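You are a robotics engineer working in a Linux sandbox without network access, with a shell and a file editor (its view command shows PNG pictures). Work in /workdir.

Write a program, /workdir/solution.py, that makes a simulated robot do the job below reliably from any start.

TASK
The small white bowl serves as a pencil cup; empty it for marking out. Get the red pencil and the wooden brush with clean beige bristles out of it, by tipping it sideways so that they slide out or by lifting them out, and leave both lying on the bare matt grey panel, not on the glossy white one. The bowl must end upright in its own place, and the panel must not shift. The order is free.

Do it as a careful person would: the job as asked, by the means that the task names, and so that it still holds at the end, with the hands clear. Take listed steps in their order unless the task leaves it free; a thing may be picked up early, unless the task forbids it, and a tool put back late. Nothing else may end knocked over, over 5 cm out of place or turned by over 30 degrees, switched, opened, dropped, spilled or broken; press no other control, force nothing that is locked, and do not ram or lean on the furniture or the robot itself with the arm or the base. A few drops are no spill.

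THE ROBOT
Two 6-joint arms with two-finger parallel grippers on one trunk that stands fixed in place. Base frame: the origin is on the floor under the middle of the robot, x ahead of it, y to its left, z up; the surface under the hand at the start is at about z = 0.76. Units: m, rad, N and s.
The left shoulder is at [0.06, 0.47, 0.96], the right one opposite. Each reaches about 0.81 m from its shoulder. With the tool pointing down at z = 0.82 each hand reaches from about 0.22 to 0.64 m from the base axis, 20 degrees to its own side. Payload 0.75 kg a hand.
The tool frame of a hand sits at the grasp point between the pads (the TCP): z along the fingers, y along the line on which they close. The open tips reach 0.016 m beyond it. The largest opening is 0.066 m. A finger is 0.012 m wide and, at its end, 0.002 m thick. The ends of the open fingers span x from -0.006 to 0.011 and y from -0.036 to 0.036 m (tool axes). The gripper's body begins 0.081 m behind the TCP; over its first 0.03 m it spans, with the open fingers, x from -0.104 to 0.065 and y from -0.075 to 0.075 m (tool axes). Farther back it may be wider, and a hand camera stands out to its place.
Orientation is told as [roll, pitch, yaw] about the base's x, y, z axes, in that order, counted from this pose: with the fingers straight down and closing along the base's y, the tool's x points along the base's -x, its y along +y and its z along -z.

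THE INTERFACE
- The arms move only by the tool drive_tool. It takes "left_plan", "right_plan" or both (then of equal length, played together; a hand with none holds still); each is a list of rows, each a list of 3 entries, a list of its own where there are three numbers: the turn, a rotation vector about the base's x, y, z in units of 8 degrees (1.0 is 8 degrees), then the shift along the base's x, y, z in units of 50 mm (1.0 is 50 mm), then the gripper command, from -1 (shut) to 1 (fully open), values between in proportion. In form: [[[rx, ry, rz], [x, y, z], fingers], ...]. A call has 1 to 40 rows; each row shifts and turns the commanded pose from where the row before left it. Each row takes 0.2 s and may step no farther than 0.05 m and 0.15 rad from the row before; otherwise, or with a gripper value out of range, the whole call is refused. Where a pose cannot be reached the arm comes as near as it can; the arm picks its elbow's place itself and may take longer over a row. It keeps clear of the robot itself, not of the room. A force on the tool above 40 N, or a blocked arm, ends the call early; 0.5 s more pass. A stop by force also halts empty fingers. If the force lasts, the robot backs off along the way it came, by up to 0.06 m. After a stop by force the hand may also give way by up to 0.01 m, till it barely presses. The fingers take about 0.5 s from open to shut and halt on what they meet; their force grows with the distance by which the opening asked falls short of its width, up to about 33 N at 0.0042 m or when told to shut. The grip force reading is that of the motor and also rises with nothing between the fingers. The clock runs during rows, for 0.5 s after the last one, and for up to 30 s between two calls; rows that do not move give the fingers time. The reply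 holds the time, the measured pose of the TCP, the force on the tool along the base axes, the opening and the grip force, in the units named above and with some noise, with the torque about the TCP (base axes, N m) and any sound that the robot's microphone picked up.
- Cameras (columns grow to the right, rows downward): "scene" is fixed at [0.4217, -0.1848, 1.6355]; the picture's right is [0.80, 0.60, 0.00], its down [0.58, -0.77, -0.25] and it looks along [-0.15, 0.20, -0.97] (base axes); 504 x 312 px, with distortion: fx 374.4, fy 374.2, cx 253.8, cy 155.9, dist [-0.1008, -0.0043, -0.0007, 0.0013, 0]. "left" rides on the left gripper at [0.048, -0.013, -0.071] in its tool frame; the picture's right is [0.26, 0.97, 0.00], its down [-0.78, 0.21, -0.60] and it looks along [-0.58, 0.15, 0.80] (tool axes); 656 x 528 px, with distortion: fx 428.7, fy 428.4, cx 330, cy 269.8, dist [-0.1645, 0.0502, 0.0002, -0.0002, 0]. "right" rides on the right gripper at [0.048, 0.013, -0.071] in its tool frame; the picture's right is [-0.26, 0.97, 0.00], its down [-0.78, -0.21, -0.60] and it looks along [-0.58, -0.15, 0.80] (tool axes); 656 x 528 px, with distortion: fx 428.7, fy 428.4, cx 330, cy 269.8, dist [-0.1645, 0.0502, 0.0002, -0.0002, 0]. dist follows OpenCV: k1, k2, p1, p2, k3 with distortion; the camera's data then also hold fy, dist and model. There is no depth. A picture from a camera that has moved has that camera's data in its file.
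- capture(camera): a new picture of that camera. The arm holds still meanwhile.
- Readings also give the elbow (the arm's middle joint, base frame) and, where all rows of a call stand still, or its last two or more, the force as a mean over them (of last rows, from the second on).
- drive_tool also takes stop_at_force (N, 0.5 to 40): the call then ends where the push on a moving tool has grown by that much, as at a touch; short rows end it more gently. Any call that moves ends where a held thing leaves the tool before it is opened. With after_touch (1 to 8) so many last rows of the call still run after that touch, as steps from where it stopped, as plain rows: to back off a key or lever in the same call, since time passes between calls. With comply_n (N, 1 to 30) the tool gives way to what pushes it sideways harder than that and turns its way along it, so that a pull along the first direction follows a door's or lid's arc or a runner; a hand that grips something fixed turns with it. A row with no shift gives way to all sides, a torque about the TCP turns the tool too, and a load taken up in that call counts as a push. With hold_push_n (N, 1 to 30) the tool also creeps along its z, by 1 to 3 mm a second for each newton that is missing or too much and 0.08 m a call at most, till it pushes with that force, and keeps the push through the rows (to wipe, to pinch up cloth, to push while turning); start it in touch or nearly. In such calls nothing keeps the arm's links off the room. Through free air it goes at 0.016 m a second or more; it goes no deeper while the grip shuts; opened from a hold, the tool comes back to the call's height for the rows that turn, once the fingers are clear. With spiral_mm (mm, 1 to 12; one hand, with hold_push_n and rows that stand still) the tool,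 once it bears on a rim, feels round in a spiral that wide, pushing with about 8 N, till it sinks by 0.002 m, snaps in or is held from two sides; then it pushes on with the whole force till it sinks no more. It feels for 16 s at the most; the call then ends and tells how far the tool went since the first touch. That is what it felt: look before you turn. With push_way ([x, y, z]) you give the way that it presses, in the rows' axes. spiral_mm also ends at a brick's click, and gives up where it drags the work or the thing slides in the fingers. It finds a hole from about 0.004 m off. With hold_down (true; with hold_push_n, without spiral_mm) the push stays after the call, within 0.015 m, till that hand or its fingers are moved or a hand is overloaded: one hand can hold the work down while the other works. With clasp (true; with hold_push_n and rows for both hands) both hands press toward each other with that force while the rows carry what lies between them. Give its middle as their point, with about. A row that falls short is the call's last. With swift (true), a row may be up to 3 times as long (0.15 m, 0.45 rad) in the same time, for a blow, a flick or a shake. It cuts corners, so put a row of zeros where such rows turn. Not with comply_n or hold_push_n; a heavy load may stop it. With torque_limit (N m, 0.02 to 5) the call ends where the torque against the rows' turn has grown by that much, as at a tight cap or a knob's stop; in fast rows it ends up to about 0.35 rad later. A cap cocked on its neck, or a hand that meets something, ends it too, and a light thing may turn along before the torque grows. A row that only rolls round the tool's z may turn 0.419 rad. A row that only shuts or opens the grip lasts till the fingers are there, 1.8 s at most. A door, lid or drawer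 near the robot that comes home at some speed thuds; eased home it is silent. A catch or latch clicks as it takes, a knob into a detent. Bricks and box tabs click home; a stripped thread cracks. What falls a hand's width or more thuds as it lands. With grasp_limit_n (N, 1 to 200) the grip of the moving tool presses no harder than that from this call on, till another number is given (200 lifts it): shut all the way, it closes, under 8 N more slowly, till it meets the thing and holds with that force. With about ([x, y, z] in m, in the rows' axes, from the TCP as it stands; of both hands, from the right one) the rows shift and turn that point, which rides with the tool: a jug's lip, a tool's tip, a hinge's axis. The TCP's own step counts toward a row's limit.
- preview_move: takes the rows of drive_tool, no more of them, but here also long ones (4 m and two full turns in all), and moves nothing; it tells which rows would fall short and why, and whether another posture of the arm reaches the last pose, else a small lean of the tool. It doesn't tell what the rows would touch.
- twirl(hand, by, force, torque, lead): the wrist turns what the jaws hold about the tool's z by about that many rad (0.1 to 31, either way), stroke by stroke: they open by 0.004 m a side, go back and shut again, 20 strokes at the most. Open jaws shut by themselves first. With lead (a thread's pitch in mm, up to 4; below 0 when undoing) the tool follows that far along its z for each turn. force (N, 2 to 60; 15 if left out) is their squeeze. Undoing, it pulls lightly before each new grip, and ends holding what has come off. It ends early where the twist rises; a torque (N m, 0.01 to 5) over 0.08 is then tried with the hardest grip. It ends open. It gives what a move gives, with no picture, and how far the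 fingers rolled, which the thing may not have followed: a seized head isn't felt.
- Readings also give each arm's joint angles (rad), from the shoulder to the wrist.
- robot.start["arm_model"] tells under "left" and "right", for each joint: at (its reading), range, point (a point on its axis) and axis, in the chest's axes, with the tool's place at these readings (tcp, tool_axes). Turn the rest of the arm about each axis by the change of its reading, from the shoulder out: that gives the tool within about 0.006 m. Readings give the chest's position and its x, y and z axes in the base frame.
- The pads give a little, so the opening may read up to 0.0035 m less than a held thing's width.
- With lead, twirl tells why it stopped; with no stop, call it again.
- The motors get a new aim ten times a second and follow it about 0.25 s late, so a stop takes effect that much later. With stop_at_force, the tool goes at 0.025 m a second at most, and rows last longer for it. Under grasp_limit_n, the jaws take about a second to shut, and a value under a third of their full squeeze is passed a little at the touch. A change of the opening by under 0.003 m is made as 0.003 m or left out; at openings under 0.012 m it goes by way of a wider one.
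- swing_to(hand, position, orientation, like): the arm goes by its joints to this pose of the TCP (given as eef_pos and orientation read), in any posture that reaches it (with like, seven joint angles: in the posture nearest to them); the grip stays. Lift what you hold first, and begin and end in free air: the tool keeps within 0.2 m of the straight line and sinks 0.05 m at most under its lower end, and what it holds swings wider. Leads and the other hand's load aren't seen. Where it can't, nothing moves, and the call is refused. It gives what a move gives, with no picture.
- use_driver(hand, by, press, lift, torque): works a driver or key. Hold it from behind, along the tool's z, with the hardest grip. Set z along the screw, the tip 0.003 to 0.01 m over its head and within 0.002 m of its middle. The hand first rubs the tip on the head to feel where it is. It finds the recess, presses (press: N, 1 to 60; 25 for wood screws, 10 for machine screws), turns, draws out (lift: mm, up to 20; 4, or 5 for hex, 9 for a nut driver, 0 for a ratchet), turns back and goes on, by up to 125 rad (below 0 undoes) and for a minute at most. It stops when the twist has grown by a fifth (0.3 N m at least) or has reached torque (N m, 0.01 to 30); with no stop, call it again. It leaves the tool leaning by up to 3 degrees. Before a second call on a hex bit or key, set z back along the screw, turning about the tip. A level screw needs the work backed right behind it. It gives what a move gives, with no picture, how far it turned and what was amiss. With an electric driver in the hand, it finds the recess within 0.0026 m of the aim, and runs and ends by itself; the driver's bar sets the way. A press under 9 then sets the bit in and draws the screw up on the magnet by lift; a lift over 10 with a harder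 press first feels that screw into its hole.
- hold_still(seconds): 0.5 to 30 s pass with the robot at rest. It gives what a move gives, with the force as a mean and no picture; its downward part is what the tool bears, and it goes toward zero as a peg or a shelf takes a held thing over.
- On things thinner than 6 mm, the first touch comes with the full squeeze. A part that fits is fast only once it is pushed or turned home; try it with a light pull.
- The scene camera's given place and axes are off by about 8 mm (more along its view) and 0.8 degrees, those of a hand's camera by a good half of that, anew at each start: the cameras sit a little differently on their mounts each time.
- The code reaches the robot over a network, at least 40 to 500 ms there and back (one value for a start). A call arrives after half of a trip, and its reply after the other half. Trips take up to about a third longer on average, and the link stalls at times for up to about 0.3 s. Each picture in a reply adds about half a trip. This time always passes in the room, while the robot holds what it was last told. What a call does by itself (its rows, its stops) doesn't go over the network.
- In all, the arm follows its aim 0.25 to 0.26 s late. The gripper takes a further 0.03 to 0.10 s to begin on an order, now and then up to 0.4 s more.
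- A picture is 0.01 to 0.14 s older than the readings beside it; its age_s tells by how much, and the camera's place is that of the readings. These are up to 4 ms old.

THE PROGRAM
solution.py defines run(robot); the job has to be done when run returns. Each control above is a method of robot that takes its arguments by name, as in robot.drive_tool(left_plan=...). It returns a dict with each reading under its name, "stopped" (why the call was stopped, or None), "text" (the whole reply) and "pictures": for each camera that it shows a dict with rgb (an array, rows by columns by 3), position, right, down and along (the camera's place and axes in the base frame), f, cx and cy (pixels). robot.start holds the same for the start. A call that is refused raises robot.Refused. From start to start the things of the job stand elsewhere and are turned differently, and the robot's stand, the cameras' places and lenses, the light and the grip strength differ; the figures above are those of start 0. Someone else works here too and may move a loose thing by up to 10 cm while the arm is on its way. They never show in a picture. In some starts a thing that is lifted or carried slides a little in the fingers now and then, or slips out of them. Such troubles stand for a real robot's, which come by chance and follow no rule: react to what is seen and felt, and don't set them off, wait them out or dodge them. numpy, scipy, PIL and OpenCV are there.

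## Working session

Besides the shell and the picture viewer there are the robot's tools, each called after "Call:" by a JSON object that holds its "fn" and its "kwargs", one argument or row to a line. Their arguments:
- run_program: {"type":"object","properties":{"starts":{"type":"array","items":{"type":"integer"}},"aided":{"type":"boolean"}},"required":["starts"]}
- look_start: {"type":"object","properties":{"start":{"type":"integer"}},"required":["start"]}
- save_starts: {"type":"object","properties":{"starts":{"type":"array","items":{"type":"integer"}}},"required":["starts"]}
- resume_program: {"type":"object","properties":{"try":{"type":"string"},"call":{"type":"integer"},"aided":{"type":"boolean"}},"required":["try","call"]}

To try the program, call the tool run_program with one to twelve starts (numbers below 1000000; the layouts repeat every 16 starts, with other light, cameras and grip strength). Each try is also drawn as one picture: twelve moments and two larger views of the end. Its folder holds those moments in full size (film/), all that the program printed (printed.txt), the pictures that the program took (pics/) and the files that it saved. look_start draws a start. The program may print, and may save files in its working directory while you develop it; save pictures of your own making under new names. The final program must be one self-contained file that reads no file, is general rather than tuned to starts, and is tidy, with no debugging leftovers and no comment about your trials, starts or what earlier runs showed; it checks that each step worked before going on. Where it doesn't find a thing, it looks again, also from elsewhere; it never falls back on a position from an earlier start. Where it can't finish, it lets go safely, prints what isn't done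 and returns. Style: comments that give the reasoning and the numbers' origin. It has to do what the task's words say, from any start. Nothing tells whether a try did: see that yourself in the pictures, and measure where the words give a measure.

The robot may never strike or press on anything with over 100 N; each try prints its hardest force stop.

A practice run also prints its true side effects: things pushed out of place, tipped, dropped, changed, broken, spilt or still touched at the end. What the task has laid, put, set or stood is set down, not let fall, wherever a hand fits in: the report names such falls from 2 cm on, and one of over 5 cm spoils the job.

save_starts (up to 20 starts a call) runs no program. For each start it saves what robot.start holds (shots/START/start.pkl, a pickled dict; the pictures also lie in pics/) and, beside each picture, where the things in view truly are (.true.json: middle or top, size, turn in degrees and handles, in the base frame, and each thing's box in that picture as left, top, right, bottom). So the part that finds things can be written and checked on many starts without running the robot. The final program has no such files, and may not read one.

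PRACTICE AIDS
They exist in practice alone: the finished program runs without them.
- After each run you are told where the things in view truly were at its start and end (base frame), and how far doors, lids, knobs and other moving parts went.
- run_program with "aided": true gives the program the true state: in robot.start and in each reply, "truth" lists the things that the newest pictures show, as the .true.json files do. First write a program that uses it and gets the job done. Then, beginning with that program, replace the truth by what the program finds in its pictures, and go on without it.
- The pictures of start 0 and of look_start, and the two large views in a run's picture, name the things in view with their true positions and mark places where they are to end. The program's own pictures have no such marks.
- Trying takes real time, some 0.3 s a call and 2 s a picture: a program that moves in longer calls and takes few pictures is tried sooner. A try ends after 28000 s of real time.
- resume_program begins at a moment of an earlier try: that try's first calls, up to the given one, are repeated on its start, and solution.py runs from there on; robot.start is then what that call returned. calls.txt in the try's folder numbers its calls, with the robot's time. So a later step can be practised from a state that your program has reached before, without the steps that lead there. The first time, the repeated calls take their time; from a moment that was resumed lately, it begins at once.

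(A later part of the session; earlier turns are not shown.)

Call:
{"fn": "run_program", "kwargs": {
  "starts": [316,317,318,319,320,321,322,323,324,325,326,327]
}}

```text
start 316: the program ran to its end; ended at 128 s after 87 calls; force stops 0; side effects: none; picture: runs/055_start316/film.png
truly, at the start (base frame, m): pencil middle [0.435, 0.099, 0.81], turned -90.0 degrees; bare panel top [0.389, -0.119, 0.768], turned -6.0 degrees; paint brush middle [0.46, 0.099, 0.809], turned -93.0 degrees; bare panel middle [0.389, -0.119, 0.764], turned -4.0 degrees; small bowl middle [0.45, 0.06, 0.786], turned -90.0 degrees; painted board middle [0.655, -0.114, 0.764], turned -91.0 degrees; unpainted slat middle [0.58, 0.3, 0.764], turned -89.0 degrees; pink-and-green slat middle [0.682, -0.089, 0.772], turned -90.0 degrees; red-streaked slat middle [0.682, -0.122, 0.772], turned -92.0 degrees; red-blotched slat middle [0.682, -0.059, 0.772], turned -88.0 degrees; blue-dabbed slat middle [0.681, -0.155, 0.772], turned -91.0 degrees; red-tipped slat middle [0.677, -0.182, 0.772], turned -92.0 degrees; unpainted slat middle [0.586, 0.348, 0.764], turned -90.0 degrees; paper sheet middle [0.65, -0.3, 0.76], its own corners [[0.501, -0.195, 0.76], [0.501, -0.405, 0.761], [0.798, -0.405, 0.761], [0.798, -0.195, 0.76]], 100% lying open; glued panel middle [0.657, -0.293, 0.764], turned -88.0 degrees; unpainted slat middle [0.58, 0.396, 0.764], turned -87.0 degrees
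truly, at the end (base frame, m): pencil middle [0.36, -0.123, 0.772], turned -116.0 degrees; bare panel top [0.389, -0.119, 0.768], turned -6.0 degrees; paint brush middle [0.414, -0.122, 0.772], turned -113.0 degrees; veined round pebble middle [0.491, -0.59, 0.767], turned 66.0 degrees; chipped pebble middle [0.506, -0.59, 0.768], turned 111.0 degrees; round pebble middle [0.5, -0.606, 0.769], turned -29.0 degrees; small veined angular pebble middle [0.515, -0.58, 0.767], turned 22.0 degrees; glue brush middle [0.54, -0.463, 0.764], turned 38.0 degrees; speckled round pebble middle [0.499, -0.623, 0.767], turned -142.0 degrees; large angular pebble middle [0.529, -0.591, 0.771], turned -136.0 degrees; veined angular pebble middle [0.518, -0.614, 0.767], turned 40.0 degrees; small veined round pebble middle [0.499, -0.637, 0.767], turned -80.0 degrees; speckled long pebble middle [0.512, -0.629, 0.766], turned 34.0 degrees; unpainted slat middle [0.58, 0.492, 0.764], turned -91.0 degrees; long pebble middle [0.552, -0.58, 0.767], turned 14.0 degrees; speckled round pebble middle [0.515, -0.644, 0.77], turned -163.0 degrees
Setback: the left arm stopped: stopped in row 6 (left hand): the held thing left the tool; the commanded pose is now the measured one
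The pencil lies on the grey panel.
The brush lies on the grey panel.

start 317: the program ran to its end; ended at 108 s after 63 calls; force stops 0; side effects: none; picture: runs/055_start317/film.png
truly, at the start (base frame, m): pencil middle [0.435, 0.049, 0.81], turned -90.0 degrees; bare panel top [0.393, -0.167, 0.768], turned 72.0 degrees; paint brush middle [0.46, 0.049, 0.809], turned -93.0 degrees; bare panel middle [0.393, -0.167, 0.764], turned 74.0 degrees; small bowl middle [0.45, 0.01, 0.786], turned -90.0 degrees; unpainted slat middle [0.58, 0.25, 0.764], turned -89.0 degrees; unpainted slat middle [0.586, 0.298, 0.764], turned -90.0 degrees; painted board middle [0.655, -0.164, 0.764], turned -91.0 degrees; unpainted slat middle [0.58, 0.346, 0.764], turned -87.0 degrees; red-streaked slat middle [0.682, -0.172, 0.772], turned -92.0 degrees; pink-and-green slat middle [0.682, -0.139, 0.772], turned -90.0 degrees; blue-dabbed slat middle [0.681, -0.205, 0.772], turned -91.0 degrees; red-tipped slat middle [0.677, -0.232, 0.772], turned -92.0 degrees; red-blotched slat middle [0.682, -0.109, 0.772], turned -88.0 degrees; unpainted slat middle [0.586, 0.394, 0.764], turned -90.0 degrees; paper sheet middle [0.65, -0.35, 0.76], its own corners [[0.501, -0.245, 0.76], [0.501, -0.455, 0.761], [0.798, -0.455, 0.761], [0.798, -0.245, 0.76]], 100% lying open
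truly, at the end (base frame, m): pencil middle [0.389, -0.193, 0.772], turned -176.0 degrees; bare panel top [0.393, -0.167, 0.768], turned 72.0 degrees; paint brush middle [0.401, -0.144, 0.772], turned -175.0 degrees; glue brush middle [0.54, -0.513, 0.764], turned 38.0 degrees; veined round pebble middle [0.491, -0.64, 0.767], turned 66.0 degrees; chipped pebble middle [0.506, -0.64, 0.768], turned 111.0 degrees; small veined angular pebble middle [0.515, -0.63, 0.767], turned 22.0 degrees; round pebble middle [0.5, -0.656, 0.769], turned -29.0 degrees; unpainted slat middle [0.58, 0.442, 0.764], turned -91.0 degrees; large angular pebble middle [0.529, -0.641, 0.771], turned -136.0 degrees; unpainted slat middle [0.586, 0.394, 0.764], turned -90.0 degrees; veined angular pebble middle [0.518, -0.664, 0.767], turned 40.0 degrees; long pebble middle [0.552, -0.63, 0.767], turned 14.0 degrees; unpainted slat middle [0.58, 0.346, 0.764], turned -87.0 degrees; angular pebble middle [0.537, -0.665, 0.769], turned -60.0 degrees; angular pebble middle [0.546, -0.65, 0.768], turned 112.0 degrees
The pencil lies on the grey panel.
The brush lies on the grey panel.

start 318: the program ran to its end; ended at 116 s after 63 calls; force stops 0; side effects: none; picture: runs/055_start318/film.png
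truly, at the start (base frame, m): pencil middle [0.435, 0.049, 0.81], turned -90.0 degrees; bare panel top [0.412, -0.176, 0.768], turned 10.0 degrees; paint brush middle [0.46, 0.049, 0.809], turned -93.0 degrees; small bowl middle [0.45, 0.01, 0.786], turned -90.0 degrees; bare panel middle [0.412, -0.176, 0.764], turned 12.0 degrees; unpainted slat middle [0.58, 0.25, 0.764], turned -89.0 degrees; unpainted slat middle [0.586, 0.298, 0.764], turned -90.0 degrees; unpainted slat middle [0.58, 0.346, 0.764], turned -87.0 degrees; unpainted slat middle [0.586, 0.394, 0.764], turned -90.0 degrees; painted board middle [0.655, -0.164, 0.764], turned -91.0 degrees; red-tipped slat middle [0.677, -0.232, 0.772], turned -92.0 degrees; blue-dabbed slat middle [0.681, -0.205, 0.772], turned -91.0 degrees; red-streaked slat middle [0.682, -0.172, 0.772], turned -92.0 degrees; unpainted slat middle [0.58, 0.442, 0.764], turned -91.0 degrees; paper sheet middle [0.65, -0.35, 0.76], its own corners [[0.502, -0.245, 0.76], [0.502, -0.455, 0.761], [0.798, -0.455, 0.761], [0.799, -0.245, 0.76]], 100% lying open; pink-and-green slat middle [0.682, -0.138, 0.772], turned -90.0 degrees
truly, at the end (base frame, m): pencil middle [0.385, -0.18, 0.772], turned -97.0 degrees; bare panel top [0.412, -0.176, 0.768], turned 10.0 degrees; paint brush middle [0.437, -0.171, 0.772], turned -96.0 degrees; glue brush middle [0.54, -0.513, 0.764], turned 38.0 degrees; veined round pebble middle [0.491, -0.64, 0.767], turned 66.0 degrees; chipped pebble middle [0.506, -0.64, 0.768], turned 111.0 degrees; small veined angular pebble middle [0.515, -0.63, 0.767], turned 22.0 degrees; round pebble middle [0.5, -0.656, 0.769], turned -29.0 degrees; unpainted slat middle [0.58, 0.442, 0.764], turned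 -91.0 degrees; large angular pebble middle [0.529, -0.641, 0.771], turned -136.0 degrees; unpainted slat middle [0.586, 0.394, 0.764], turned -90.0 degrees; veined angular pebble middle [0.519, -0.664, 0.767], turned 40.0 degrees; long pebble middle [0.552, -0.63, 0.767], turned 14.0 degrees; unpainted slat middle [0.58, 0.346, 0.764], turned -87.0 degrees; angular pebble middle [0.537, -0.665, 0.769], turned -60.0 degrees; angular pebble middle [0.547, -0.65, 0.768], turned 112.0 degrees
The pencil lies on the grey panel.
The brush lies on the grey panel.

start 319: the program ran to its end; ended at 189 s after 124 calls; force stops 0; side effects: none; picture: runs/055_start319/film.png
truly, at the start (base frame, m): pencil middle [0.435, 0.149, 0.81], turned -90.0 degrees; bare panel top [0.415, -0.138, 0.768], turned 33.0 degrees; paint brush middle [0.46, 0.149, 0.809], turned -93.0 degrees; small bowl middle [0.45, 0.11, 0.786], turned -90.0 degrees; bare panel middle [0.415, -0.138, 0.764], turned 35.0 degrees; unpainted slat middle [0.58, 0.35, 0.764], turned -89.0 degrees; unpainted slat middle [0.586, 0.398, 0.764], turned -90.0 degrees; unpainted slat middle [0.58, 0.446, 0.764], turned -87.0 degrees; unpainted slat middle [0.586, 0.494, 0.764], turned -90.0 degrees; lid middle [0.78, 0.25, 0.806], turned -90.0 degrees; unpainted slat middle [0.58, 0.542, 0.764], turned -91.0 degrees; lid middle [0.78, 0.16, 0.806], turned -90.0 degrees; black paint pot middle [0.78, 0.25, 0.784], turned -90.0 degrees; red paint pot middle [0.78, 0.16, 0.784], turned -90.0 degrees; red-blotched slat middle [0.682, -0.009, 0.772], turned -88.0 degrees; painted board middle [0.655, -0.064, 0.764], turned -91.0 degrees
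truly, at the end (base frame, m): pencil middle [0.394, -0.159, 0.772], turned -76.0 degrees; bare panel top [0.415, -0.138, 0.768], turned 33.0 degrees; paint brush middle [0.435, -0.126, 0.772], turned -77.0 degrees; veined round pebble middle [0.491, -0.54, 0.767], turned 66.0 degrees; small long pebble middle [0.5, -0.528, 0.766], turned -166.0 degrees; round pebble middle [0.5, -0.556, 0.769], turned -29.0 degrees; chipped pebble middle [0.506, -0.54, 0.768], turned 111.0 degrees; small veined angular pebble middle [0.515, -0.53, 0.767], turned 22.0 degrees; speckled round pebble middle [0.5, -0.573, 0.767], turned -142.0 degrees; small veined round pebble middle [0.499, -0.587, 0.767], turned -80.0 degrees; large angular pebble middle [0.529, -0.541, 0.771], turned -136.0 degrees; veined angular pebble middle [0.519, -0.564, 0.767], turned 40.0 degrees; speckled long pebble middle [0.512, -0.579, 0.766], turned 34.0 degrees; speckled round pebble middle [0.5, -0.605, 0.767], turned 147.0 degrees; speckled round pebble middle [0.515, -0.594, 0.77], turned -163.0 degrees; round pebble middle [0.495, -0.624, 0.77], turned 125.0 degrees
The pencil lies on the grey panel.
The brush lies on the grey panel.

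start 320: the program ran to its end; ended at 207 s after 139 calls; force stops 0; side effects: none; picture: runs/055_start320/film.png
truly, at the start (base frame, m): pencil middle [0.435, 0.149, 0.81], turned -90.0 degrees; bare panel top [0.348, -0.121, 0.768], turned -72.0 degrees; paint brush middle [0.46, 0.149, 0.809], turned -93.0 degrees; bare panel middle [0.348, -0.121, 0.764], turned -70.0 degrees; small bowl middle [0.45, 0.11, 0.786], turned -90.0 degrees; unpainted slat middle [0.58, 0.35, 0.764], turned -89.0 degrees; unpainted slat middle [0.586, 0.398, 0.764], turned -90.0 degrees; unpainted slat middle [0.58, 0.446, 0.764], turned -87.0 degrees; painted board middle [0.655, -0.064, 0.764], turned -91.0 degrees; red-blotched slat middle [0.682, -0.009, 0.772], turned -88.0 degrees; red-streaked slat middle [0.682, -0.072, 0.772], turned -92.0 degrees; pink-and-green slat middle [0.682, -0.039, 0.772], turned -90.0 degrees; blue-dabbed slat middle [0.681, -0.105, 0.772], turned -91.0 degrees; red-tipped slat middle [0.677, -0.132, 0.772], turned -92.0 degrees; unpainted slat middle [0.586, 0.494, 0.764], turned -90.0 degrees; lid middle [0.78, 0.16, 0.806], turned -90.0 degrees
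truly, at the end (base frame, m): pencil middle [0.359, -0.148, 0.772], turned -139.0 degrees; bare panel top [0.348, -0.121, 0.768], turned -72.0 degrees; paint brush middle [0.341, -0.097, 0.772], turned -139.0 degrees; veined round pebble middle [0.491, -0.54, 0.767], turned 66.0 degrees; small long pebble middle [0.5, -0.528, 0.766], turned -166.0 degrees; round pebble middle [0.5, -0.556, 0.769], turned -29.0 degrees; chipped pebble middle [0.506, -0.54, 0.768], turned 111.0 degrees; small veined angular pebble middle [0.515, -0.53, 0.767], turned 22.0 degrees; speckled round pebble middle [0.499, -0.573, 0.767], turned -142.0 degrees; small veined round pebble middle [0.499, -0.587, 0.767], turned -80.0 degrees; large angular pebble middle [0.529, -0.541, 0.771], turned -136.0 degrees; veined angular pebble middle [0.518, -0.564, 0.767], turned 40.0 degrees; speckled long pebble middle [0.512, -0.579, 0.766], turned 34.0 degrees; speckled round pebble middle [0.5, -0.605, 0.767], turned 147.0 degrees; speckled round pebble middle [0.515, -0.594, 0.77], turned -163.0 degrees; round pebble middle [0.495, -0.624, 0.77], turned 125.0 degrees
Setback: the brush has moved
The pencil lies on the grey panel.
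The brush lies on the grey panel.

start 321: the program ran to its end; ended at 89 s after 63 calls; force stops 0; side effects: none; picture: runs/055_start321/film.png
truly, at the start (base frame, m): pencil middle [0.435, 0.049, 0.81], turned -90.0 degrees; bare panel top [0.393, -0.197, 0.768], turned 155.0 degrees; paint brush middle [0.46, 0.049, 0.809], turned -93.0 degrees; bare panel middle [0.393, -0.197, 0.764], turned 157.0 degrees; small bowl middle [0.45, 0.01, 0.786], turned -90.0 degrees; painted board middle [0.655, -0.164, 0.764], turned -91.0 degrees; red-streaked slat middle [0.682, -0.172, 0.772], turned -92.0 degrees; pink-and-green slat middle [0.682, -0.138, 0.772], turned -90.0 degrees; blue-dabbed slat middle [0.681, -0.205, 0.772], turned -91.0 degrees; red-tipped slat middle [0.677, -0.232, 0.772], turned -92.0 degrees; red-blotched slat middle [0.682, -0.109, 0.772], turned -88.0 degrees; unpainted slat middle [0.58, 0.25, 0.764], turned -89.0 degrees; paper sheet middle [0.65, -0.35, 0.76], its own corners [[0.502, -0.245, 0.76], [0.502, -0.455, 0.761], [0.798, -0.455, 0.761], [0.799, -0.245, 0.76]], 100% lying open; glued panel middle [0.657, -0.343, 0.764], turned -88.0 degrees; unpainted slat middle [0.586, 0.298, 0.764], turned -90.0 degrees; unpainted slat middle [0.58, 0.346, 0.764], turned -87.0 degrees
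truly, at the end (base frame, m): pencil middle [0.364, -0.182, 0.772], turned -135.0 degrees; bare panel top [0.393, -0.197, 0.768], turned 155.0 degrees; paint brush middle [0.415, -0.202, 0.772], turned -134.0 degrees; glue brush middle [0.54, -0.513, 0.764], turned 38.0 degrees; veined round pebble middle [0.491, -0.64, 0.767], turned 66.0 degrees; chipped pebble middle [0.506, -0.64, 0.768], turned 111.0 degrees; small veined angular pebble middle [0.515, -0.63, 0.767], turned 22.0 degrees; round pebble middle [0.5, -0.656, 0.769], turned -29.0 degrees; unpainted slat middle [0.58, 0.442, 0.764], turned -91.0 degrees; large angular pebble middle [0.529, -0.641, 0.771], turned -136.0 degrees; unpainted slat middle [0.586, 0.394, 0.764], turned -90.0 degrees; veined angular pebble middle [0.519, -0.664, 0.767], turned 40.0 degrees; bare panel middle [0.393, -0.197, 0.764], turned 157.0 degrees; long pebble middle [0.552, -0.63, 0.767], turned 14.0 degrees; unpainted slat middle [0.58, 0.346, 0.764], turned -87.0 degrees; angular pebble middle [0.547, -0.65, 0.768], turned 112.0 degrees
The pencil lies on the grey panel.
The brush lies on the grey panel.

start 322: the program ran to its end; ended at 121 s after 63 calls; force stops 0; side effects: none; picture: runs/055_start322/film.png
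truly, at the start (base frame, m): pencil middle [0.485, 0.049, 0.81], turned -90.0 degrees; bare panel top [0.465, -0.208, 0.768], turned -109.0 degrees; paint brush middle [0.51, 0.049, 0.809], turned -93.0 degrees; bare panel middle [0.465, -0.208, 0.764], turned -107.0 degrees; small bowl middle [0.5, 0.01, 0.786], turned -90.0 degrees; unpainted slat middle [0.63, 0.25, 0.764], turned -89.0 degrees; unpainted slat middle [0.636, 0.298, 0.764], turned -90.0 degrees; unpainted slat middle [0.63, 0.346, 0.764], turned -87.0 degrees; painted board middle [0.705, -0.164, 0.764], turned -91.0 degrees; red-tipped slat middle [0.727, -0.232, 0.772], turned -92.0 degrees; blue-dabbed slat middle [0.731, -0.205, 0.772], turned -91.0 degrees; paper sheet middle [0.7, -0.35, 0.76], its own corners [[0.552, -0.245, 0.76], [0.552, -0.455, 0.761], [0.848, -0.455, 0.761], [0.848, -0.245, 0.76]], 100% lying open; glued panel middle [0.707, -0.343, 0.764], turned -88.0 degrees; red-streaked slat middle [0.732, -0.172, 0.772], turned -92.0 degrees; pink-and-green slat middle [0.732, -0.138, 0.772], turned -90.0 degrees; glue brush middle [0.59, -0.513, 0.764], turned 38.0 degrees
truly, at the end (base frame, m): pencil middle [0.453, -0.247, 0.772], turned 178.0 degrees; bare panel top [0.465, -0.208, 0.768], turned -109.0 degrees; paint brush middle [0.475, -0.193, 0.772], turned 175.0 degrees; glue brush middle [0.59, -0.513, 0.764], turned 38.0 degrees; bare panel middle [0.465, -0.208, 0.764], turned -107.0 degrees; chipped pebble middle [0.556, -0.64, 0.768], turned 111.0 degrees; small veined angular pebble middle [0.565, -0.63, 0.767], turned 22.0 degrees; round pebble middle [0.55, -0.656, 0.769], turned -29.0 degrees; unpainted slat middle [0.63, 0.442, 0.764], turned -91.0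 degrees; speckled round pebble middle [0.55, -0.673, 0.767], turned -142.0 degrees; large angular pebble middle [0.579, -0.641, 0.771], turned -136.0 degrees; veined angular pebble middle [0.569, -0.664, 0.767], turned 40.0 degrees; unpainted slat middle [0.636, 0.394, 0.764], turned -90.0 degrees; speckled long pebble middle [0.562, -0.679, 0.766], turned 34.0 degrees; unpainted slat middle [0.63, 0.346, 0.764], turned -87.0 degrees; long pebble middle [0.602, -0.63, 0.767], turned 14.0 degrees
The pencil lies on the grey panel.
The brush lies on the grey panel.

start 323: the program ran to its end; ended at 99 s after 63 calls; force stops 0; side effects: none; picture: runs/055_start323/film.png
truly, at the start (base frame, m): pencil middle [0.435, 0.049, 0.81], turned -90.0 degrees; bare panel top [0.321, -0.201, 0.768], turned -102.0 degrees; paint brush middle [0.46, 0.049, 0.809], turned -93.0 degrees; bare panel middle [0.321, -0.201, 0.764], turned -100.0 degrees; small bowl middle [0.45, 0.01, 0.786], turned -90.0 degrees; unpainted slat middle [0.58, 0.25, 0.764], turned -89.0 degrees; unpainted slat middle [0.586, 0.298, 0.764], turned -90.0 degrees; unpainted slat middle [0.58, 0.346, 0.764], turned -87.0 degrees; painted board middle [0.655, -0.164, 0.764], turned -91.0 degrees; pink-and-green slat middle [0.682, -0.139, 0.772], turned -90.0 degrees; red-streaked slat middle [0.682, -0.172, 0.772], turned -92.0 degrees; red-blotched slat middle [0.682, -0.109, 0.772], turned -88.0 degrees; blue-dabbed slat middle [0.681, -0.205, 0.772], turned -91.0 degrees; red-tipped slat middle [0.677, -0.232, 0.772], turned -92.0 degrees
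truly, at the end (base frame, m): pencil middle [0.315, -0.233, 0.772], turned -169.0 degrees; bare panel top [0.321, -0.201, 0.768], turned -102.0 degrees; paint brush middle [0.326, -0.182, 0.772], turned -166.0 degrees; glue brush middle [0.54, -0.513, 0.764], turned 38.0 degrees; veined round pebble middle [0.491, -0.64, 0.767], turned 66.0 degrees; chipped pebble middle [0.506, -0.64, 0.768], turned 111.0 degrees; small veined angular pebble middle [0.515, -0.63, 0.767], turned 22.0 degrees; round pebble middle [0.5, -0.656, 0.769], turned -29.0 degrees; unpainted slat middle [0.58, 0.442, 0.764], turned -91.0 degrees; bare panel middle [0.321, -0.201, 0.764], turned -100.0 degrees; large angular pebble middle [0.529, -0.641, 0.771], turned -136.0 degrees; speckled round pebble middle [0.499, -0.673, 0.767], turned -142.0 degrees; unpainted slat middle [0.586, 0.394, 0.764], turned -90.0 degrees; veined angular pebble middle [0.518, -0.664, 0.767], turned 40.0 degrees; long pebble middle [0.552, -0.63, 0.767], turned 14.0 degrees; unpainted slat middle [0.58, 0.346, 0.764], turned -87.0 degrees
The pencil lies on the grey panel.
The brush lies on the grey panel.

start 324: the program ran to its end; ended at 271 s after 148 calls; force stops 0; side effects: none; picture: runs/055_start324/film.png
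truly, at the start (base frame, m): pencil middle [0.485, 0.199, 0.81], turned -90.0 degrees; bare panel top [0.437, -0.152, 0.768], turned -147.0 degrees; paint brush middle [0.51, 0.199, 0.809], turned -93.0 degrees; small bowl middle [0.5, 0.16, 0.786], turned -90.0 degrees; bare panel middle [0.437, -0.152, 0.764], turned -145.0 degrees; unpainted slat middle [0.63, 0.4, 0.764], turned -89.0 degrees; unpainted slat middle [0.636, 0.448, 0.764], turned -90.0 degrees; painted board middle [0.705, -0.014, 0.764], turned -91.0 degrees; red-tipped slat middle [0.727, -0.082, 0.772], turned -92.0 degrees; unpainted slat middle [0.63, 0.496, 0.764], turned -87.0 degrees; blue-dabbed slat middle [0.731, -0.055, 0.772], turned -91.0 degrees; red-streaked slat middle [0.732, -0.022, 0.772], turned -92.0 degrees
truly, at the end (base frame, m): pencil middle [0.454, -0.135, 0.772], turned -75.0 degrees; bare panel top [0.437, -0.152, 0.768], turned -147.0 degrees; paint brush middle [0.412, -0.168, 0.772], turned 105.0 degrees; veined round pebble middle [0.541, -0.49, 0.767], turned 66.0 degrees; round pebble middle [0.55, -0.506, 0.769], turned -29.0 degrees; speckled round pebble middle [0.549, -0.523, 0.767], turned -142.0 degrees; chipped pebble middle [0.556, -0.49, 0.768], turned 111.0 degrees; small veined round pebble middle [0.549, -0.537, 0.767], turned -80.0 degrees; speckled round pebble middle [0.55, -0.555, 0.767], turned 147.0 degrees; round pebble middle [0.545, -0.574, 0.77], turned 125.0 degrees; small veined angular pebble middle [0.565, -0.48, 0.767], turned 22.0 degrees; speckled long pebble middle [0.562, -0.53, 0.766], turned 34.0 degrees; veined angular pebble middle [0.568, -0.514, 0.767], turned 40.0 degrees; speckled round pebble middle [0.565, -0.544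, 0.77], turned -163.0 degrees; speckled round pebble middle [0.547, -0.596, 0.768], turned -159.0 degrees; large angular pebble middle [0.579, -0.491, 0.771], turned -136.0 degrees
Setback: the left arm stopped: stopped in row 8 (left hand): the held thing left the tool; the commanded pose is now the measured one
The pencil lies on the grey panel.
The brush lies on the grey panel.

start 325: the program ran to its end; ended at 176 s after 94 calls; force stops 0; side effects: none; picture: runs/055_start325/film.png
truly, at the start (base frame, m): pencil middle [0.485, 0.199, 0.81], turned -90.0 degrees; bare panel top [0.419, -0.128, 0.768], turned -112.0 degrees; paint brush middle [0.51, 0.199, 0.809], turned -93.0 degrees; bare panel middle [0.419, -0.128, 0.764], turned -110.0 degrees; small bowl middle [0.5, 0.16, 0.786], turned -90.0 degrees; unpainted slat middle [0.63, 0.4, 0.764], turned -89.0 degrees; unpainted slat middle [0.636, 0.448, 0.764], turned -90.0 degrees; unpainted slat middle [0.63, 0.496, 0.764], turned -87.0 degrees; glue brush middle [0.59, -0.363, 0.764], turned 38.0 degrees; paper sheet middle [0.7, -0.2, 0.76], its own corners [[0.551, -0.095, 0.76], [0.551, -0.305, 0.761], [0.848, -0.305, 0.761], [0.848, -0.095, 0.76]], 100% lying open; glued panel middle [0.707, -0.193, 0.764], turned -88.0 degrees; red-tipped slat middle [0.727, -0.082, 0.772], turned -92.0 degrees; painted board middle [0.705, -0.014, 0.764], turned -91.0 degrees; unpainted slat middle [0.636, 0.544, 0.764], turned -90.0 degrees; blue-dabbed slat middle [0.731, -0.055, 0.772], turned -91.0 degrees; red-streaked slat middle [0.732, -0.022, 0.772], turned -92.0 degrees
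truly, at the end (base frame, m): pencil middle [0.406, -0.153, 0.772], turned 139.0 degrees; bare panel top [0.419, -0.128, 0.768], turned -112.0 degrees; paint brush middle [0.433, -0.106, 0.772], turned -40.0 degrees; veined round pebble middle [0.541, -0.49, 0.767], turned 66.0 degrees; round pebble middle [0.55, -0.506, 0.769], turned -29.0 degrees; small long pebble middle [0.55, -0.478, 0.766], turned -166.0 degrees; speckled round pebble middle [0.549, -0.523, 0.767], turned -142.0 degrees; chipped pebble middle [0.556, -0.49, 0.768], turned 111.0 degrees; small veined round pebble middle [0.549, -0.537, 0.767], turned -80.0 degrees; speckled round pebble middle [0.55, -0.555, 0.767], turned 147.0 degrees; small veined angular pebble middle [0.565, -0.48, 0.767], turned 22.0 degrees; round pebble middle [0.545, -0.574, 0.77], turned 125.0 degrees; speckled long pebble middle [0.562, -0.53, 0.766], turned 34.0 degrees; veined angular pebble middle [0.568, -0.514, 0.767], turned 40.0 degrees; speckled round pebble middle [0.565, -0.544, 0.77], turned -163.0 degrees; large angular pebble middle [0.579, -0.491, 0.771], turned -136.0 degrees
The pencil lies on the grey panel.
The brush lies on the grey panel.

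start 326: the program ran to its end; ended at 118 s after 63 calls; force stops 0; side effects: none; picture: runs/055_start326/film.png
truly, at the start (base frame, m): pencil middle [0.435, 0.099, 0.81], turned -90.0 degrees; bare panel top [0.362, -0.15, 0.768], turned -98.0 degrees; paint brush middle [0.46, 0.099, 0.809], turned -93.0 degrees; unpainted slat middle [0.58, 0.3, 0.764], turned -89.0 degrees; bare panel middle [0.362, -0.15, 0.764], turned -96.0 degrees; unpainted slat middle [0.586, 0.348, 0.764], turned -90.0 degrees; small bowl middle [0.45, 0.06, 0.786], turned -90.0 degrees; unpainted slat middle [0.58, 0.396, 0.764], turned -87.0 degrees; unpainted slat middle [0.586, 0.444, 0.764], turned -90.0 degrees; unpainted slat middle [0.58, 0.492, 0.764], turned -91.0 degrees; lid middle [0.78, 0.2, 0.806], turned -90.0 degrees; black paint pot middle [0.78, 0.2, 0.784], turned -90.0 degrees; lid middle [0.78, 0.11, 0.806], turned -90.0 degrees; painted board middle [0.655, -0.114, 0.764], turned -91.0 degrees; red paint pot middle [0.78, 0.11, 0.784], turned -90.0 degrees; pink-and-green slat middle [0.682, -0.089, 0.772], turned -90.0 degrees
truly, at the end (base frame, m): pencil middle [0.356, -0.119, 0.772], turned -164.0 degrees; bare panel top [0.362, -0.15, 0.768], turned -98.0 degrees; paint brush middle [0.355, -0.161, 0.772], turned -164.0 degrees; veined round pebble middle [0.491, -0.59, 0.767], turned 66.0 degrees; chipped pebble middle [0.506, -0.59, 0.768], turned 111.0 degrees; round pebble middle [0.5, -0.606, 0.769], turned -29.0 degrees; small veined angular pebble middle [0.515, -0.58, 0.767], turned 22.0 degrees; speckled round pebble middle [0.499, -0.623, 0.767], turned -142.0 degrees; glue brush middle [0.54, -0.463, 0.764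], turned 38.0 degrees; large angular pebble middle [0.529, -0.591, 0.771], turned -136.0 degrees; small veined round pebble middle [0.499, -0.637, 0.767], turned -80.0 degrees; veined angular pebble middle [0.518, -0.614, 0.767], turned 40.0 degrees; speckled long pebble middle [0.512, -0.629, 0.766], turned 34.0 degrees; speckled round pebble middle [0.5, -0.655, 0.767], turned 147.0 degrees; speckled round pebble middle [0.515, -0.644, 0.77], turned -163.0 degrees; long pebble middle [0.552, -0.58, 0.767], turned 14.0 degrees
The pencil lies on the grey panel.
The brush lies on the grey panel.

start 327: the program ran to its end; ended at 120 s after 65 calls; force stops 0; side effects: none; picture: runs/055_start327/film.png
truly, at the start (base frame, m): pencil middle [0.435, 0.099, 0.81], turned -90.0 degrees; bare panel top [0.321, -0.14, 0.768], turned 166.0 degrees; paint brush middle [0.46, 0.099, 0.809], turned -93.0 degrees; bare panel middle [0.321, -0.14, 0.764], turned 168.0 degrees; small bowl middle [0.45, 0.06, 0.786], turned -90.0 degrees; unpainted slat middle [0.58, 0.3, 0.764], turned -89.0 degrees; unpainted slat middle [0.586, 0.348, 0.764], turned -90.0 degrees; unpainted slat middle [0.58, 0.396, 0.764], turned -87.0 degrees; unpainted slat middle [0.586, 0.444, 0.764], turned -90.0 degrees; painted board middle [0.655, -0.114, 0.764], turned -91.0 degrees; red-streaked slat middle [0.682, -0.122, 0.772], turned -92.0 degrees; red-tipped slat middle [0.677, -0.182, 0.772], turned -92.0 degrees; blue-dabbed slat middle [0.681, -0.155, 0.772], turned -91.0 degrees; pink-and-green slat middle [0.682, -0.089, 0.772], turned -90.0 degrees; red-blotched slat middle [0.682, -0.059, 0.772], turned -88.0 degrees
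truly, at the end (base frame, m): pencil middle [0.337, -0.148, 0.772], turned -77.0 degrees; bare panel top [0.321, -0.14, 0.768], turned 166.0 degrees; paint brush middle [0.291, -0.133, 0.772], turned -82.0 degrees; veined round pebble middle [0.491, -0.59, 0.767], turned 66.0 degrees; chipped pebble middle [0.506, -0.59, 0.768], turned 111.0 degrees; round pebble middle [0.5, -0.606, 0.769], turned -29.0 degrees; small veined angular pebble middle [0.515, -0.58, 0.767], turned 22.0 degrees; glue brush middle [0.54, -0.463, 0.764], turned 38.0 degrees; speckled round pebble middle [0.499, -0.623, 0.767], turned -142.0 degrees; large angular pebble middle [0.529, -0.591, 0.771], turned -136.0 degrees; veined angular pebble middle [0.518, -0.614, 0.767], turned 40.0 degrees; small veined round pebble middle [0.499, -0.637, 0.767], turned -80.0 degrees; speckled long pebble middle [0.512, -0.629, 0.766], turned 34.0 degrees; speckled round pebble middle [0.5, -0.655, 0.767], turned 147.0 degrees; speckled round pebble middle [0.515, -0.644, 0.77], turned -163.0 degrees; long pebble middle [0.552, -0.58, 0.767], turned 14.0 degrees
The pencil lies on the grey panel.
The brush lies on the grey panel.
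```

```bash
cd /workdir && cat dev/endcheck.py && python dev/endcheck.py view/e55.png runs/055_start* ; ls runs/055_start316 runs/055_start324; cat runs/055_start316/printed.txt runs/055_start324/printed.txt
```

```text
"""Independent check of a finished try from its first and last scene pictures.
Bowl and panel shift by sub-pixel template matching of their outlines; montage of both crops."""
import sys, glob, json, os
import numpy as np, cv2
from PIL import Image, ImageDraw
sys.path.insert(0, '/workdir')
import solution as S

def load(p):
    d = json.load(open(p[:-4] + '.json')); d['rgb'] = np.array(Image.open(p).convert('RGB')); return d

def rim_fit(pic, guess):
    # radial edge of the greyness map, circle fit on the rim plane
    g = pic.warm - 0.5 * pic.yellow
    ang = np.linspace(0, 2*np.pi, 90, endpoint=False); r = np.arange(0.045, 0.075, 0.0005)
    c = guess.copy()
    for _ in range(3):
        pts = c + r[None, :, None] * np.stack([np.cos(ang), np.sin(ang), 0*ang], -1)[:, None]
        v = pic.sample(g, pts, 0.0)
        from scipy import ndimage
        d = -ndimage.gaussian_filter1d(v, 2, axis=1, order=1)
        e = pts[np.arange(len(ang)), d.argmax(1)]
        from scipy.optimize import least_squares
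        f = least_squares(lambda x: np.linalg.norm(e[:, :2] - x[:2], axis=1) - x[2], np.r_[c[:2], 0.059], loss='cauchy', f_scale=0.001)
        c = np.r_[f.x[:2], c[2]]
    return c, f.x[2]

tiles = []
for run in sys.argv[2:]:
    sc = sorted(glob.glob(run + '/pics/*_scene.png'))
    a, b = load(sc[1]), load(sc[-1])
    A, B = S.Picture(a), S.Picture(b)
    b0, b1 = S.find_bowl(A), S.find_bowl(B)
    p0, p1 = S.find_panel(A), S.find_panel(B)
    if b0 is None or b1 is None or p0 is None or p1 is None:
        print(run, 'not all seen', b0, b1, p0, p1)
        c = np.array([0.38, 0.0, 0.77])
    else:
        b0, b1 = b0.middle, b1.middle
        (c0, r0), (c1, r1) = rim_fit(A, b0), rim_fit(B, b1)
        print(os.path.basename(run), 'bowl shift %.1f mm' % (1000*np.linalg.norm(c1-c0)), 'radius %.1f -> %.1f' % (1000*r0, 1000*r1), 'scene pics', len(sc)-1)
        c = (b1 + p1.middle) / 2
    u, v = B.project(c).astype(int)
    row = []
    for d in (a, b):
        im = np.pad(d['rgb'], ((120,120),(120,120),(0,0)))[v+120-100:v+120+100, u+120-100:u+120+100]
        row.append(cv2.resize(im, (260, 260), interpolation=cv2.INTER_CUBIC))
    t = Image.fromarray(np.hstack(row)); ImageDraw.Draw(t).text((4, 4), os.path.basename(run), fill=(255, 255, 0))
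    tiles.append(np.array(t))
while len(tiles) % 3: tiles.append(np.zeros_like(tiles[0]))
Image.fromarray(np.vstack([np.hstack(tiles[i:i+3]) for i in range(0, len(tiles), 3)])).save(sys.argv[1])
055_start316 bowl shift 0.2 mm radius 61.5 -> 61.8 scene pics 4
055_start317 bowl shift 0.3 mm radius 60.1 -> 60.2 scene pics 3
055_start318 bowl shift 0.4 mm radius 60.3 -> 60.6 scene pics 3
055_start319 bowl shift 0.5 mm radius 60.2 -> 60.5 scene pics 5
055_start320 bowl shift 0.6 mm radius 60.4 -> 60.7 scene pics 6
055_start321 bowl shift 0.3 mm radius 60.6 -> 60.4 scene pics 3
055_start322 bowl shift 0.1 mm radius 60.4 -> 60.5 scene pics 3
055_start323 bowl shift 0.6 mm radius 60.6 -> 60.8 scene pics 3
055_start324 bowl shift 0.8 mm radius 61.6 -> 61.7 scene pics 6
055_start325 bowl shift 0.2 mm radius 61.1 -> 61.2 scene pics 4
055_start326 bowl shift 0.5 mm radius 61.5 -> 61.3 scene pics 3
055_start327 bowl shift 0.4 mm radius 60.5 -> 60.4 scene pics 3
runs/055_start316:
calls.txt
film
film.png
pics
printed.txt
solution.py

runs/055_start324:
calls.txt
film
film.png
pics
printed.txt
solution.py
Setback: the left arm stopped: stopped in row 6 (left hand): the held thing left the tool; the commanded pose is now the measured one
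The pencil lies on the grey panel.
The brush lies on the grey panel.
Setback: the left arm stopped: stopped in row 8 (left hand): the held thing left the tool; the commanded pose is now the measured one
The pencil lies on the grey panel.
The brush lies on the grey panel.
```

View /workdir/view/e55.png

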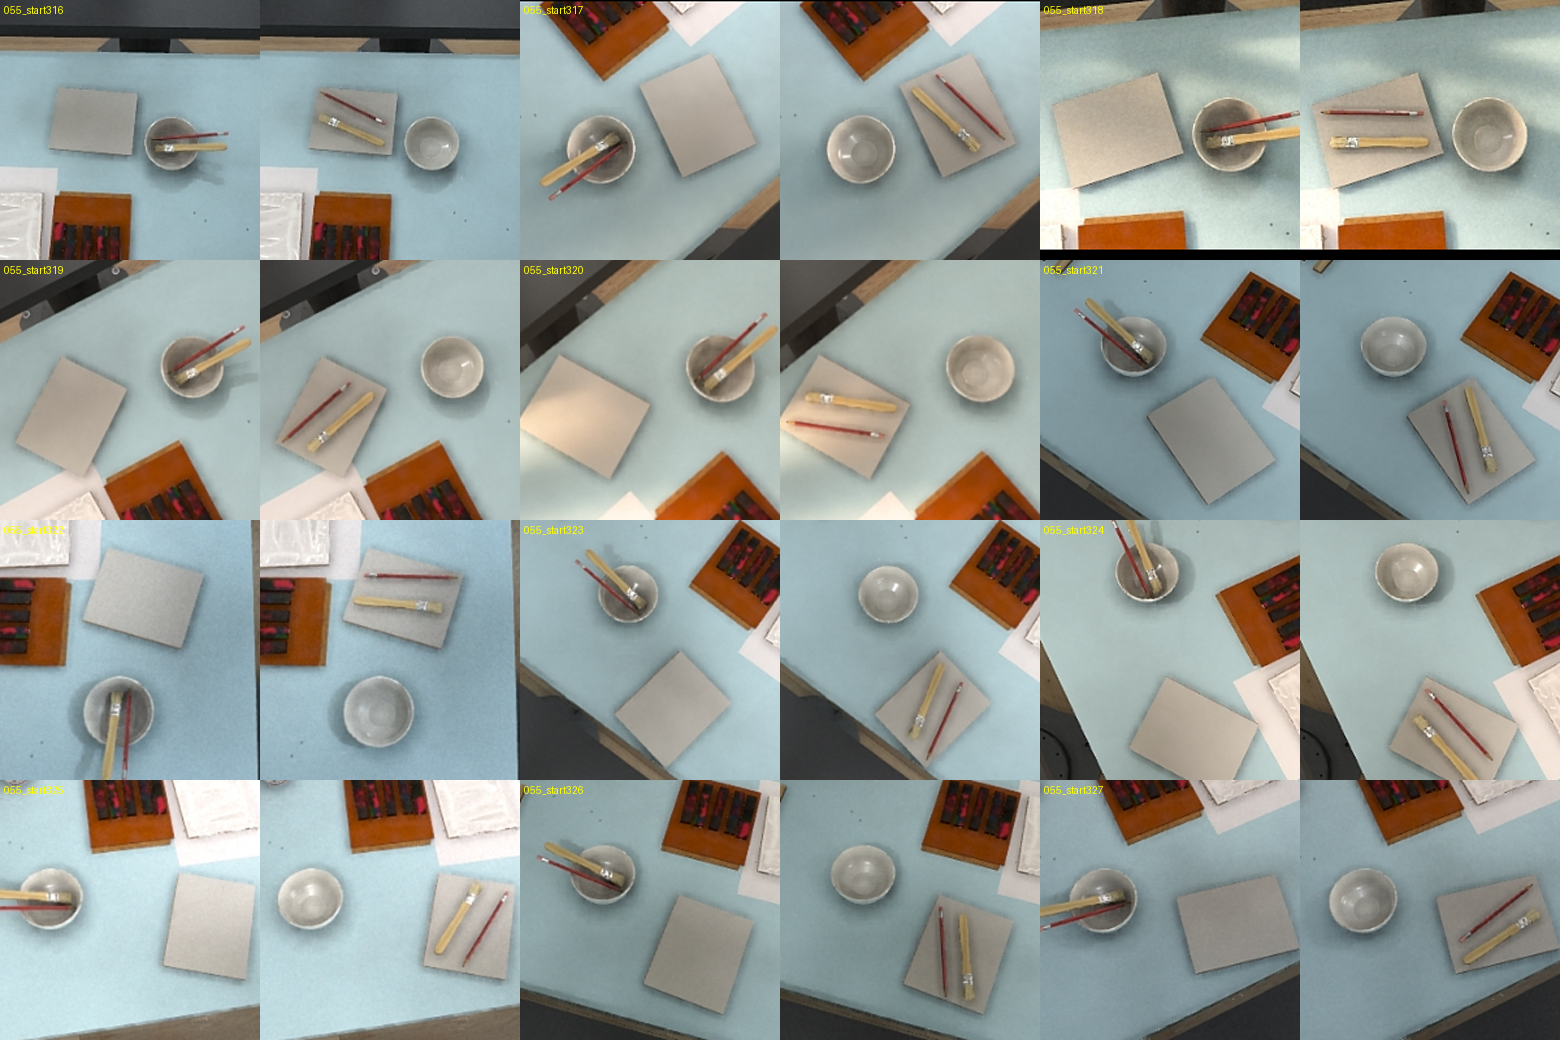

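View /workdir/runs/055_start316/film.png

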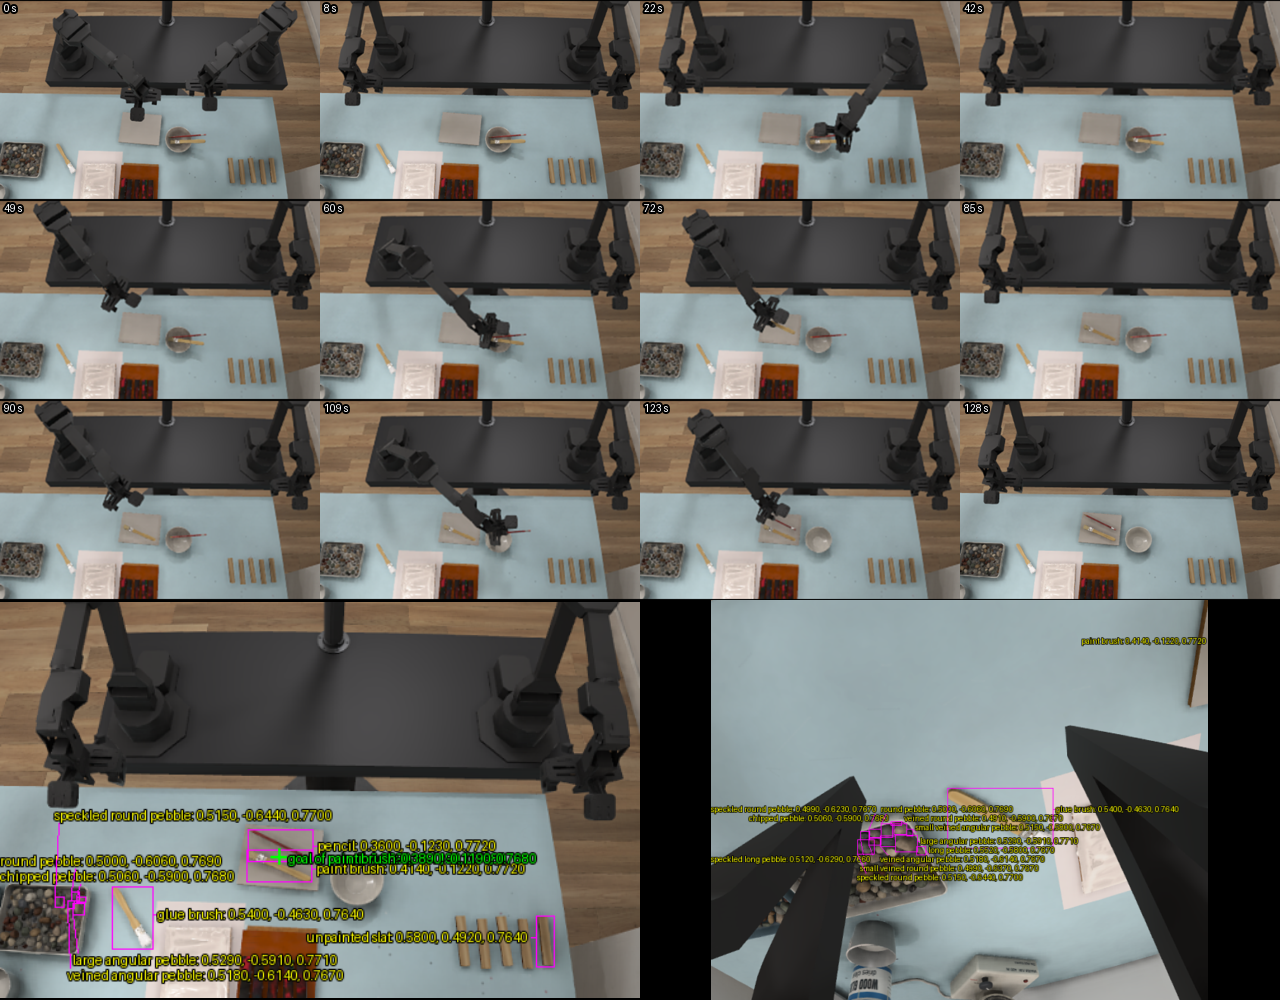

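View /workdir/runs/055_start324/film.png

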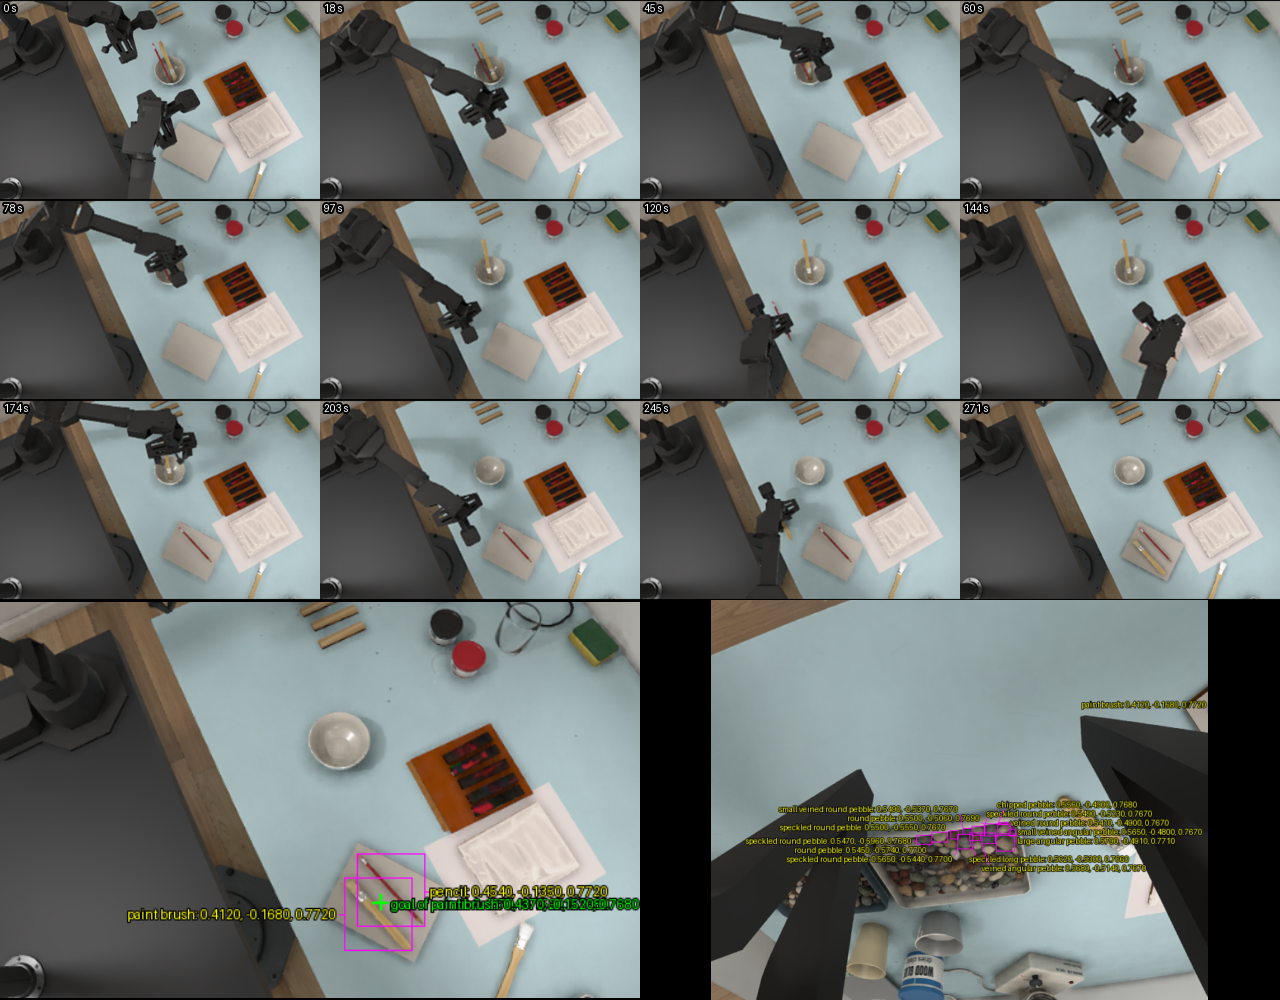

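```bash
cd /workdir && cut -c1-220 runs/055_start316/calls.txt | head -100; ls runs/055_start316/pics | grep png | tr '\n' ' '
```

```text
1 3.0 s drive_tool
2 3.9 s swing_to
3 7.3 s drive_tool
4 8.1 s swing_to
5 8.2 s capture
6 16.1 s drive_tool
7 16.2 s capture
8 17.1 s drive_tool
9 17.2 s capture
10 20.4 s drive_tool
11 20.4 s capture
12 21.9 s drive_tool
13 22.0 s capture
14 23.6 s drive_tool
15 23.6 s capture
16 26.6 s drive_tool
17 26.6 s capture
18 28.2 s drive_tool
19 28.3 s capture
20 29.6 s drive_tool
21 31.0 s drive_tool
22 32.4 s drive_tool
23 33.6 s drive_tool
24 34.5 s drive_tool
25 36.7 s drive_tool
26 38.0 s drive_tool
27 41.6 s drive_tool
28 42.5 s swing_to
29 42.6 s capture
30 48.5 s drive_tool
31 48.6 s capture
32 49.6 s drive_tool
33 49.7 s capture
34 52.4 s drive_tool
35 52.5 s capture
36 53.8 s drive_tool
37 53.9 s capture
38 55.7 s drive_tool
39 55.8 s capture
40 58.1 s drive_tool
41 58.1 s capture
42 59.9 s drive_tool
43 60.0 s capture
44 61.1 s drive_tool
45 62.8 s drive_tool
46 64.2 s drive_tool
47 65.4 s drive_tool
48 66.3 s drive_tool
49 68.3 s drive_tool
50 71.7 s drive_tool
51 73.7 s drive_tool
52 75.1 s drive_tool
53 76.5 s drive_tool
54 77.7 s drive_tool
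55 78.7 s drive_tool
56 80.5 s drive_tool
57 81.8 s drive_tool
58 84.9 s drive_tool
59 85.0 s capture
60 90.5 s drive_tool
61 90.5 s capture
62 93.3 s drive_tool
63 93.3 s capture
64 94.7 s drive_tool
65 94.8 s capture
66 96.1 s drive_tool
67 96.1 s capture
68 98.4 s drive_tool
69 98.5 s capture
70 100.2 s drive_tool
71 100.3 s capture
72 101.5 s drive_tool
73 103.1 s drive_tool
74 104.5 s drive_tool
75 105.8 s drive_tool
76 106.7 s drive_tool
77 108.9 s drive_tool
78 112.7 s drive_tool
79 116.2 s drive_tool
80 117.8 s drive_tool
81 119.1 s drive_tool
82 120.3 s drive_tool
83 121.3 s drive_tool
84 123.1 s drive_tool
85 124.5 s drive_tool
86 127.5 s drive_tool
87 127.5 s capture
000_left.png 000_right.png 000_scene.png 006_scene.png 009_left.png 011_left.png 013_left.png 016_left.png 018_left.png 020_left.png 023_left.png 035_scene.png 038_right.png 040_right.png 042_right.png 045_right.png 047_right.png 049_right.png 052_right.png 072_scene.png 075_right.png 077_right.png 079_right.png 082_right.png 084_right.png 086_right.png 106_scene.png 
```

```bash
cd /workdir && python - <<'E'
import glob, numpy as np
from PIL import Image, ImageDraw
rows=[]
for s in (316,324,320):
    ps=sorted(glob.glob(f'runs/055_start{s}/pics/*_scene.png'))[1:4]
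    r=[]
    for p in ps:
        im=Image.open(p).convert('RGB'); ImageDraw.Draw(im).text((4,4),f'{s} {p.split("/")[-1]}',fill=(255,255,0)); r.append(np.array(im))
    rows.append(np.hstack(r))
Image.fromarray(np.vstack(rows)).save('view/slips55.png')
E
cmp solution.py dev/final_v7.py && echo same; grep -nE "open\(|pickle|truth|imwrite|\.save\(|start [0-9]|trial" solution.py | head
```

```text
same
663:    def sink_and_open(self):
1313:                arm.sink_and_open()
```

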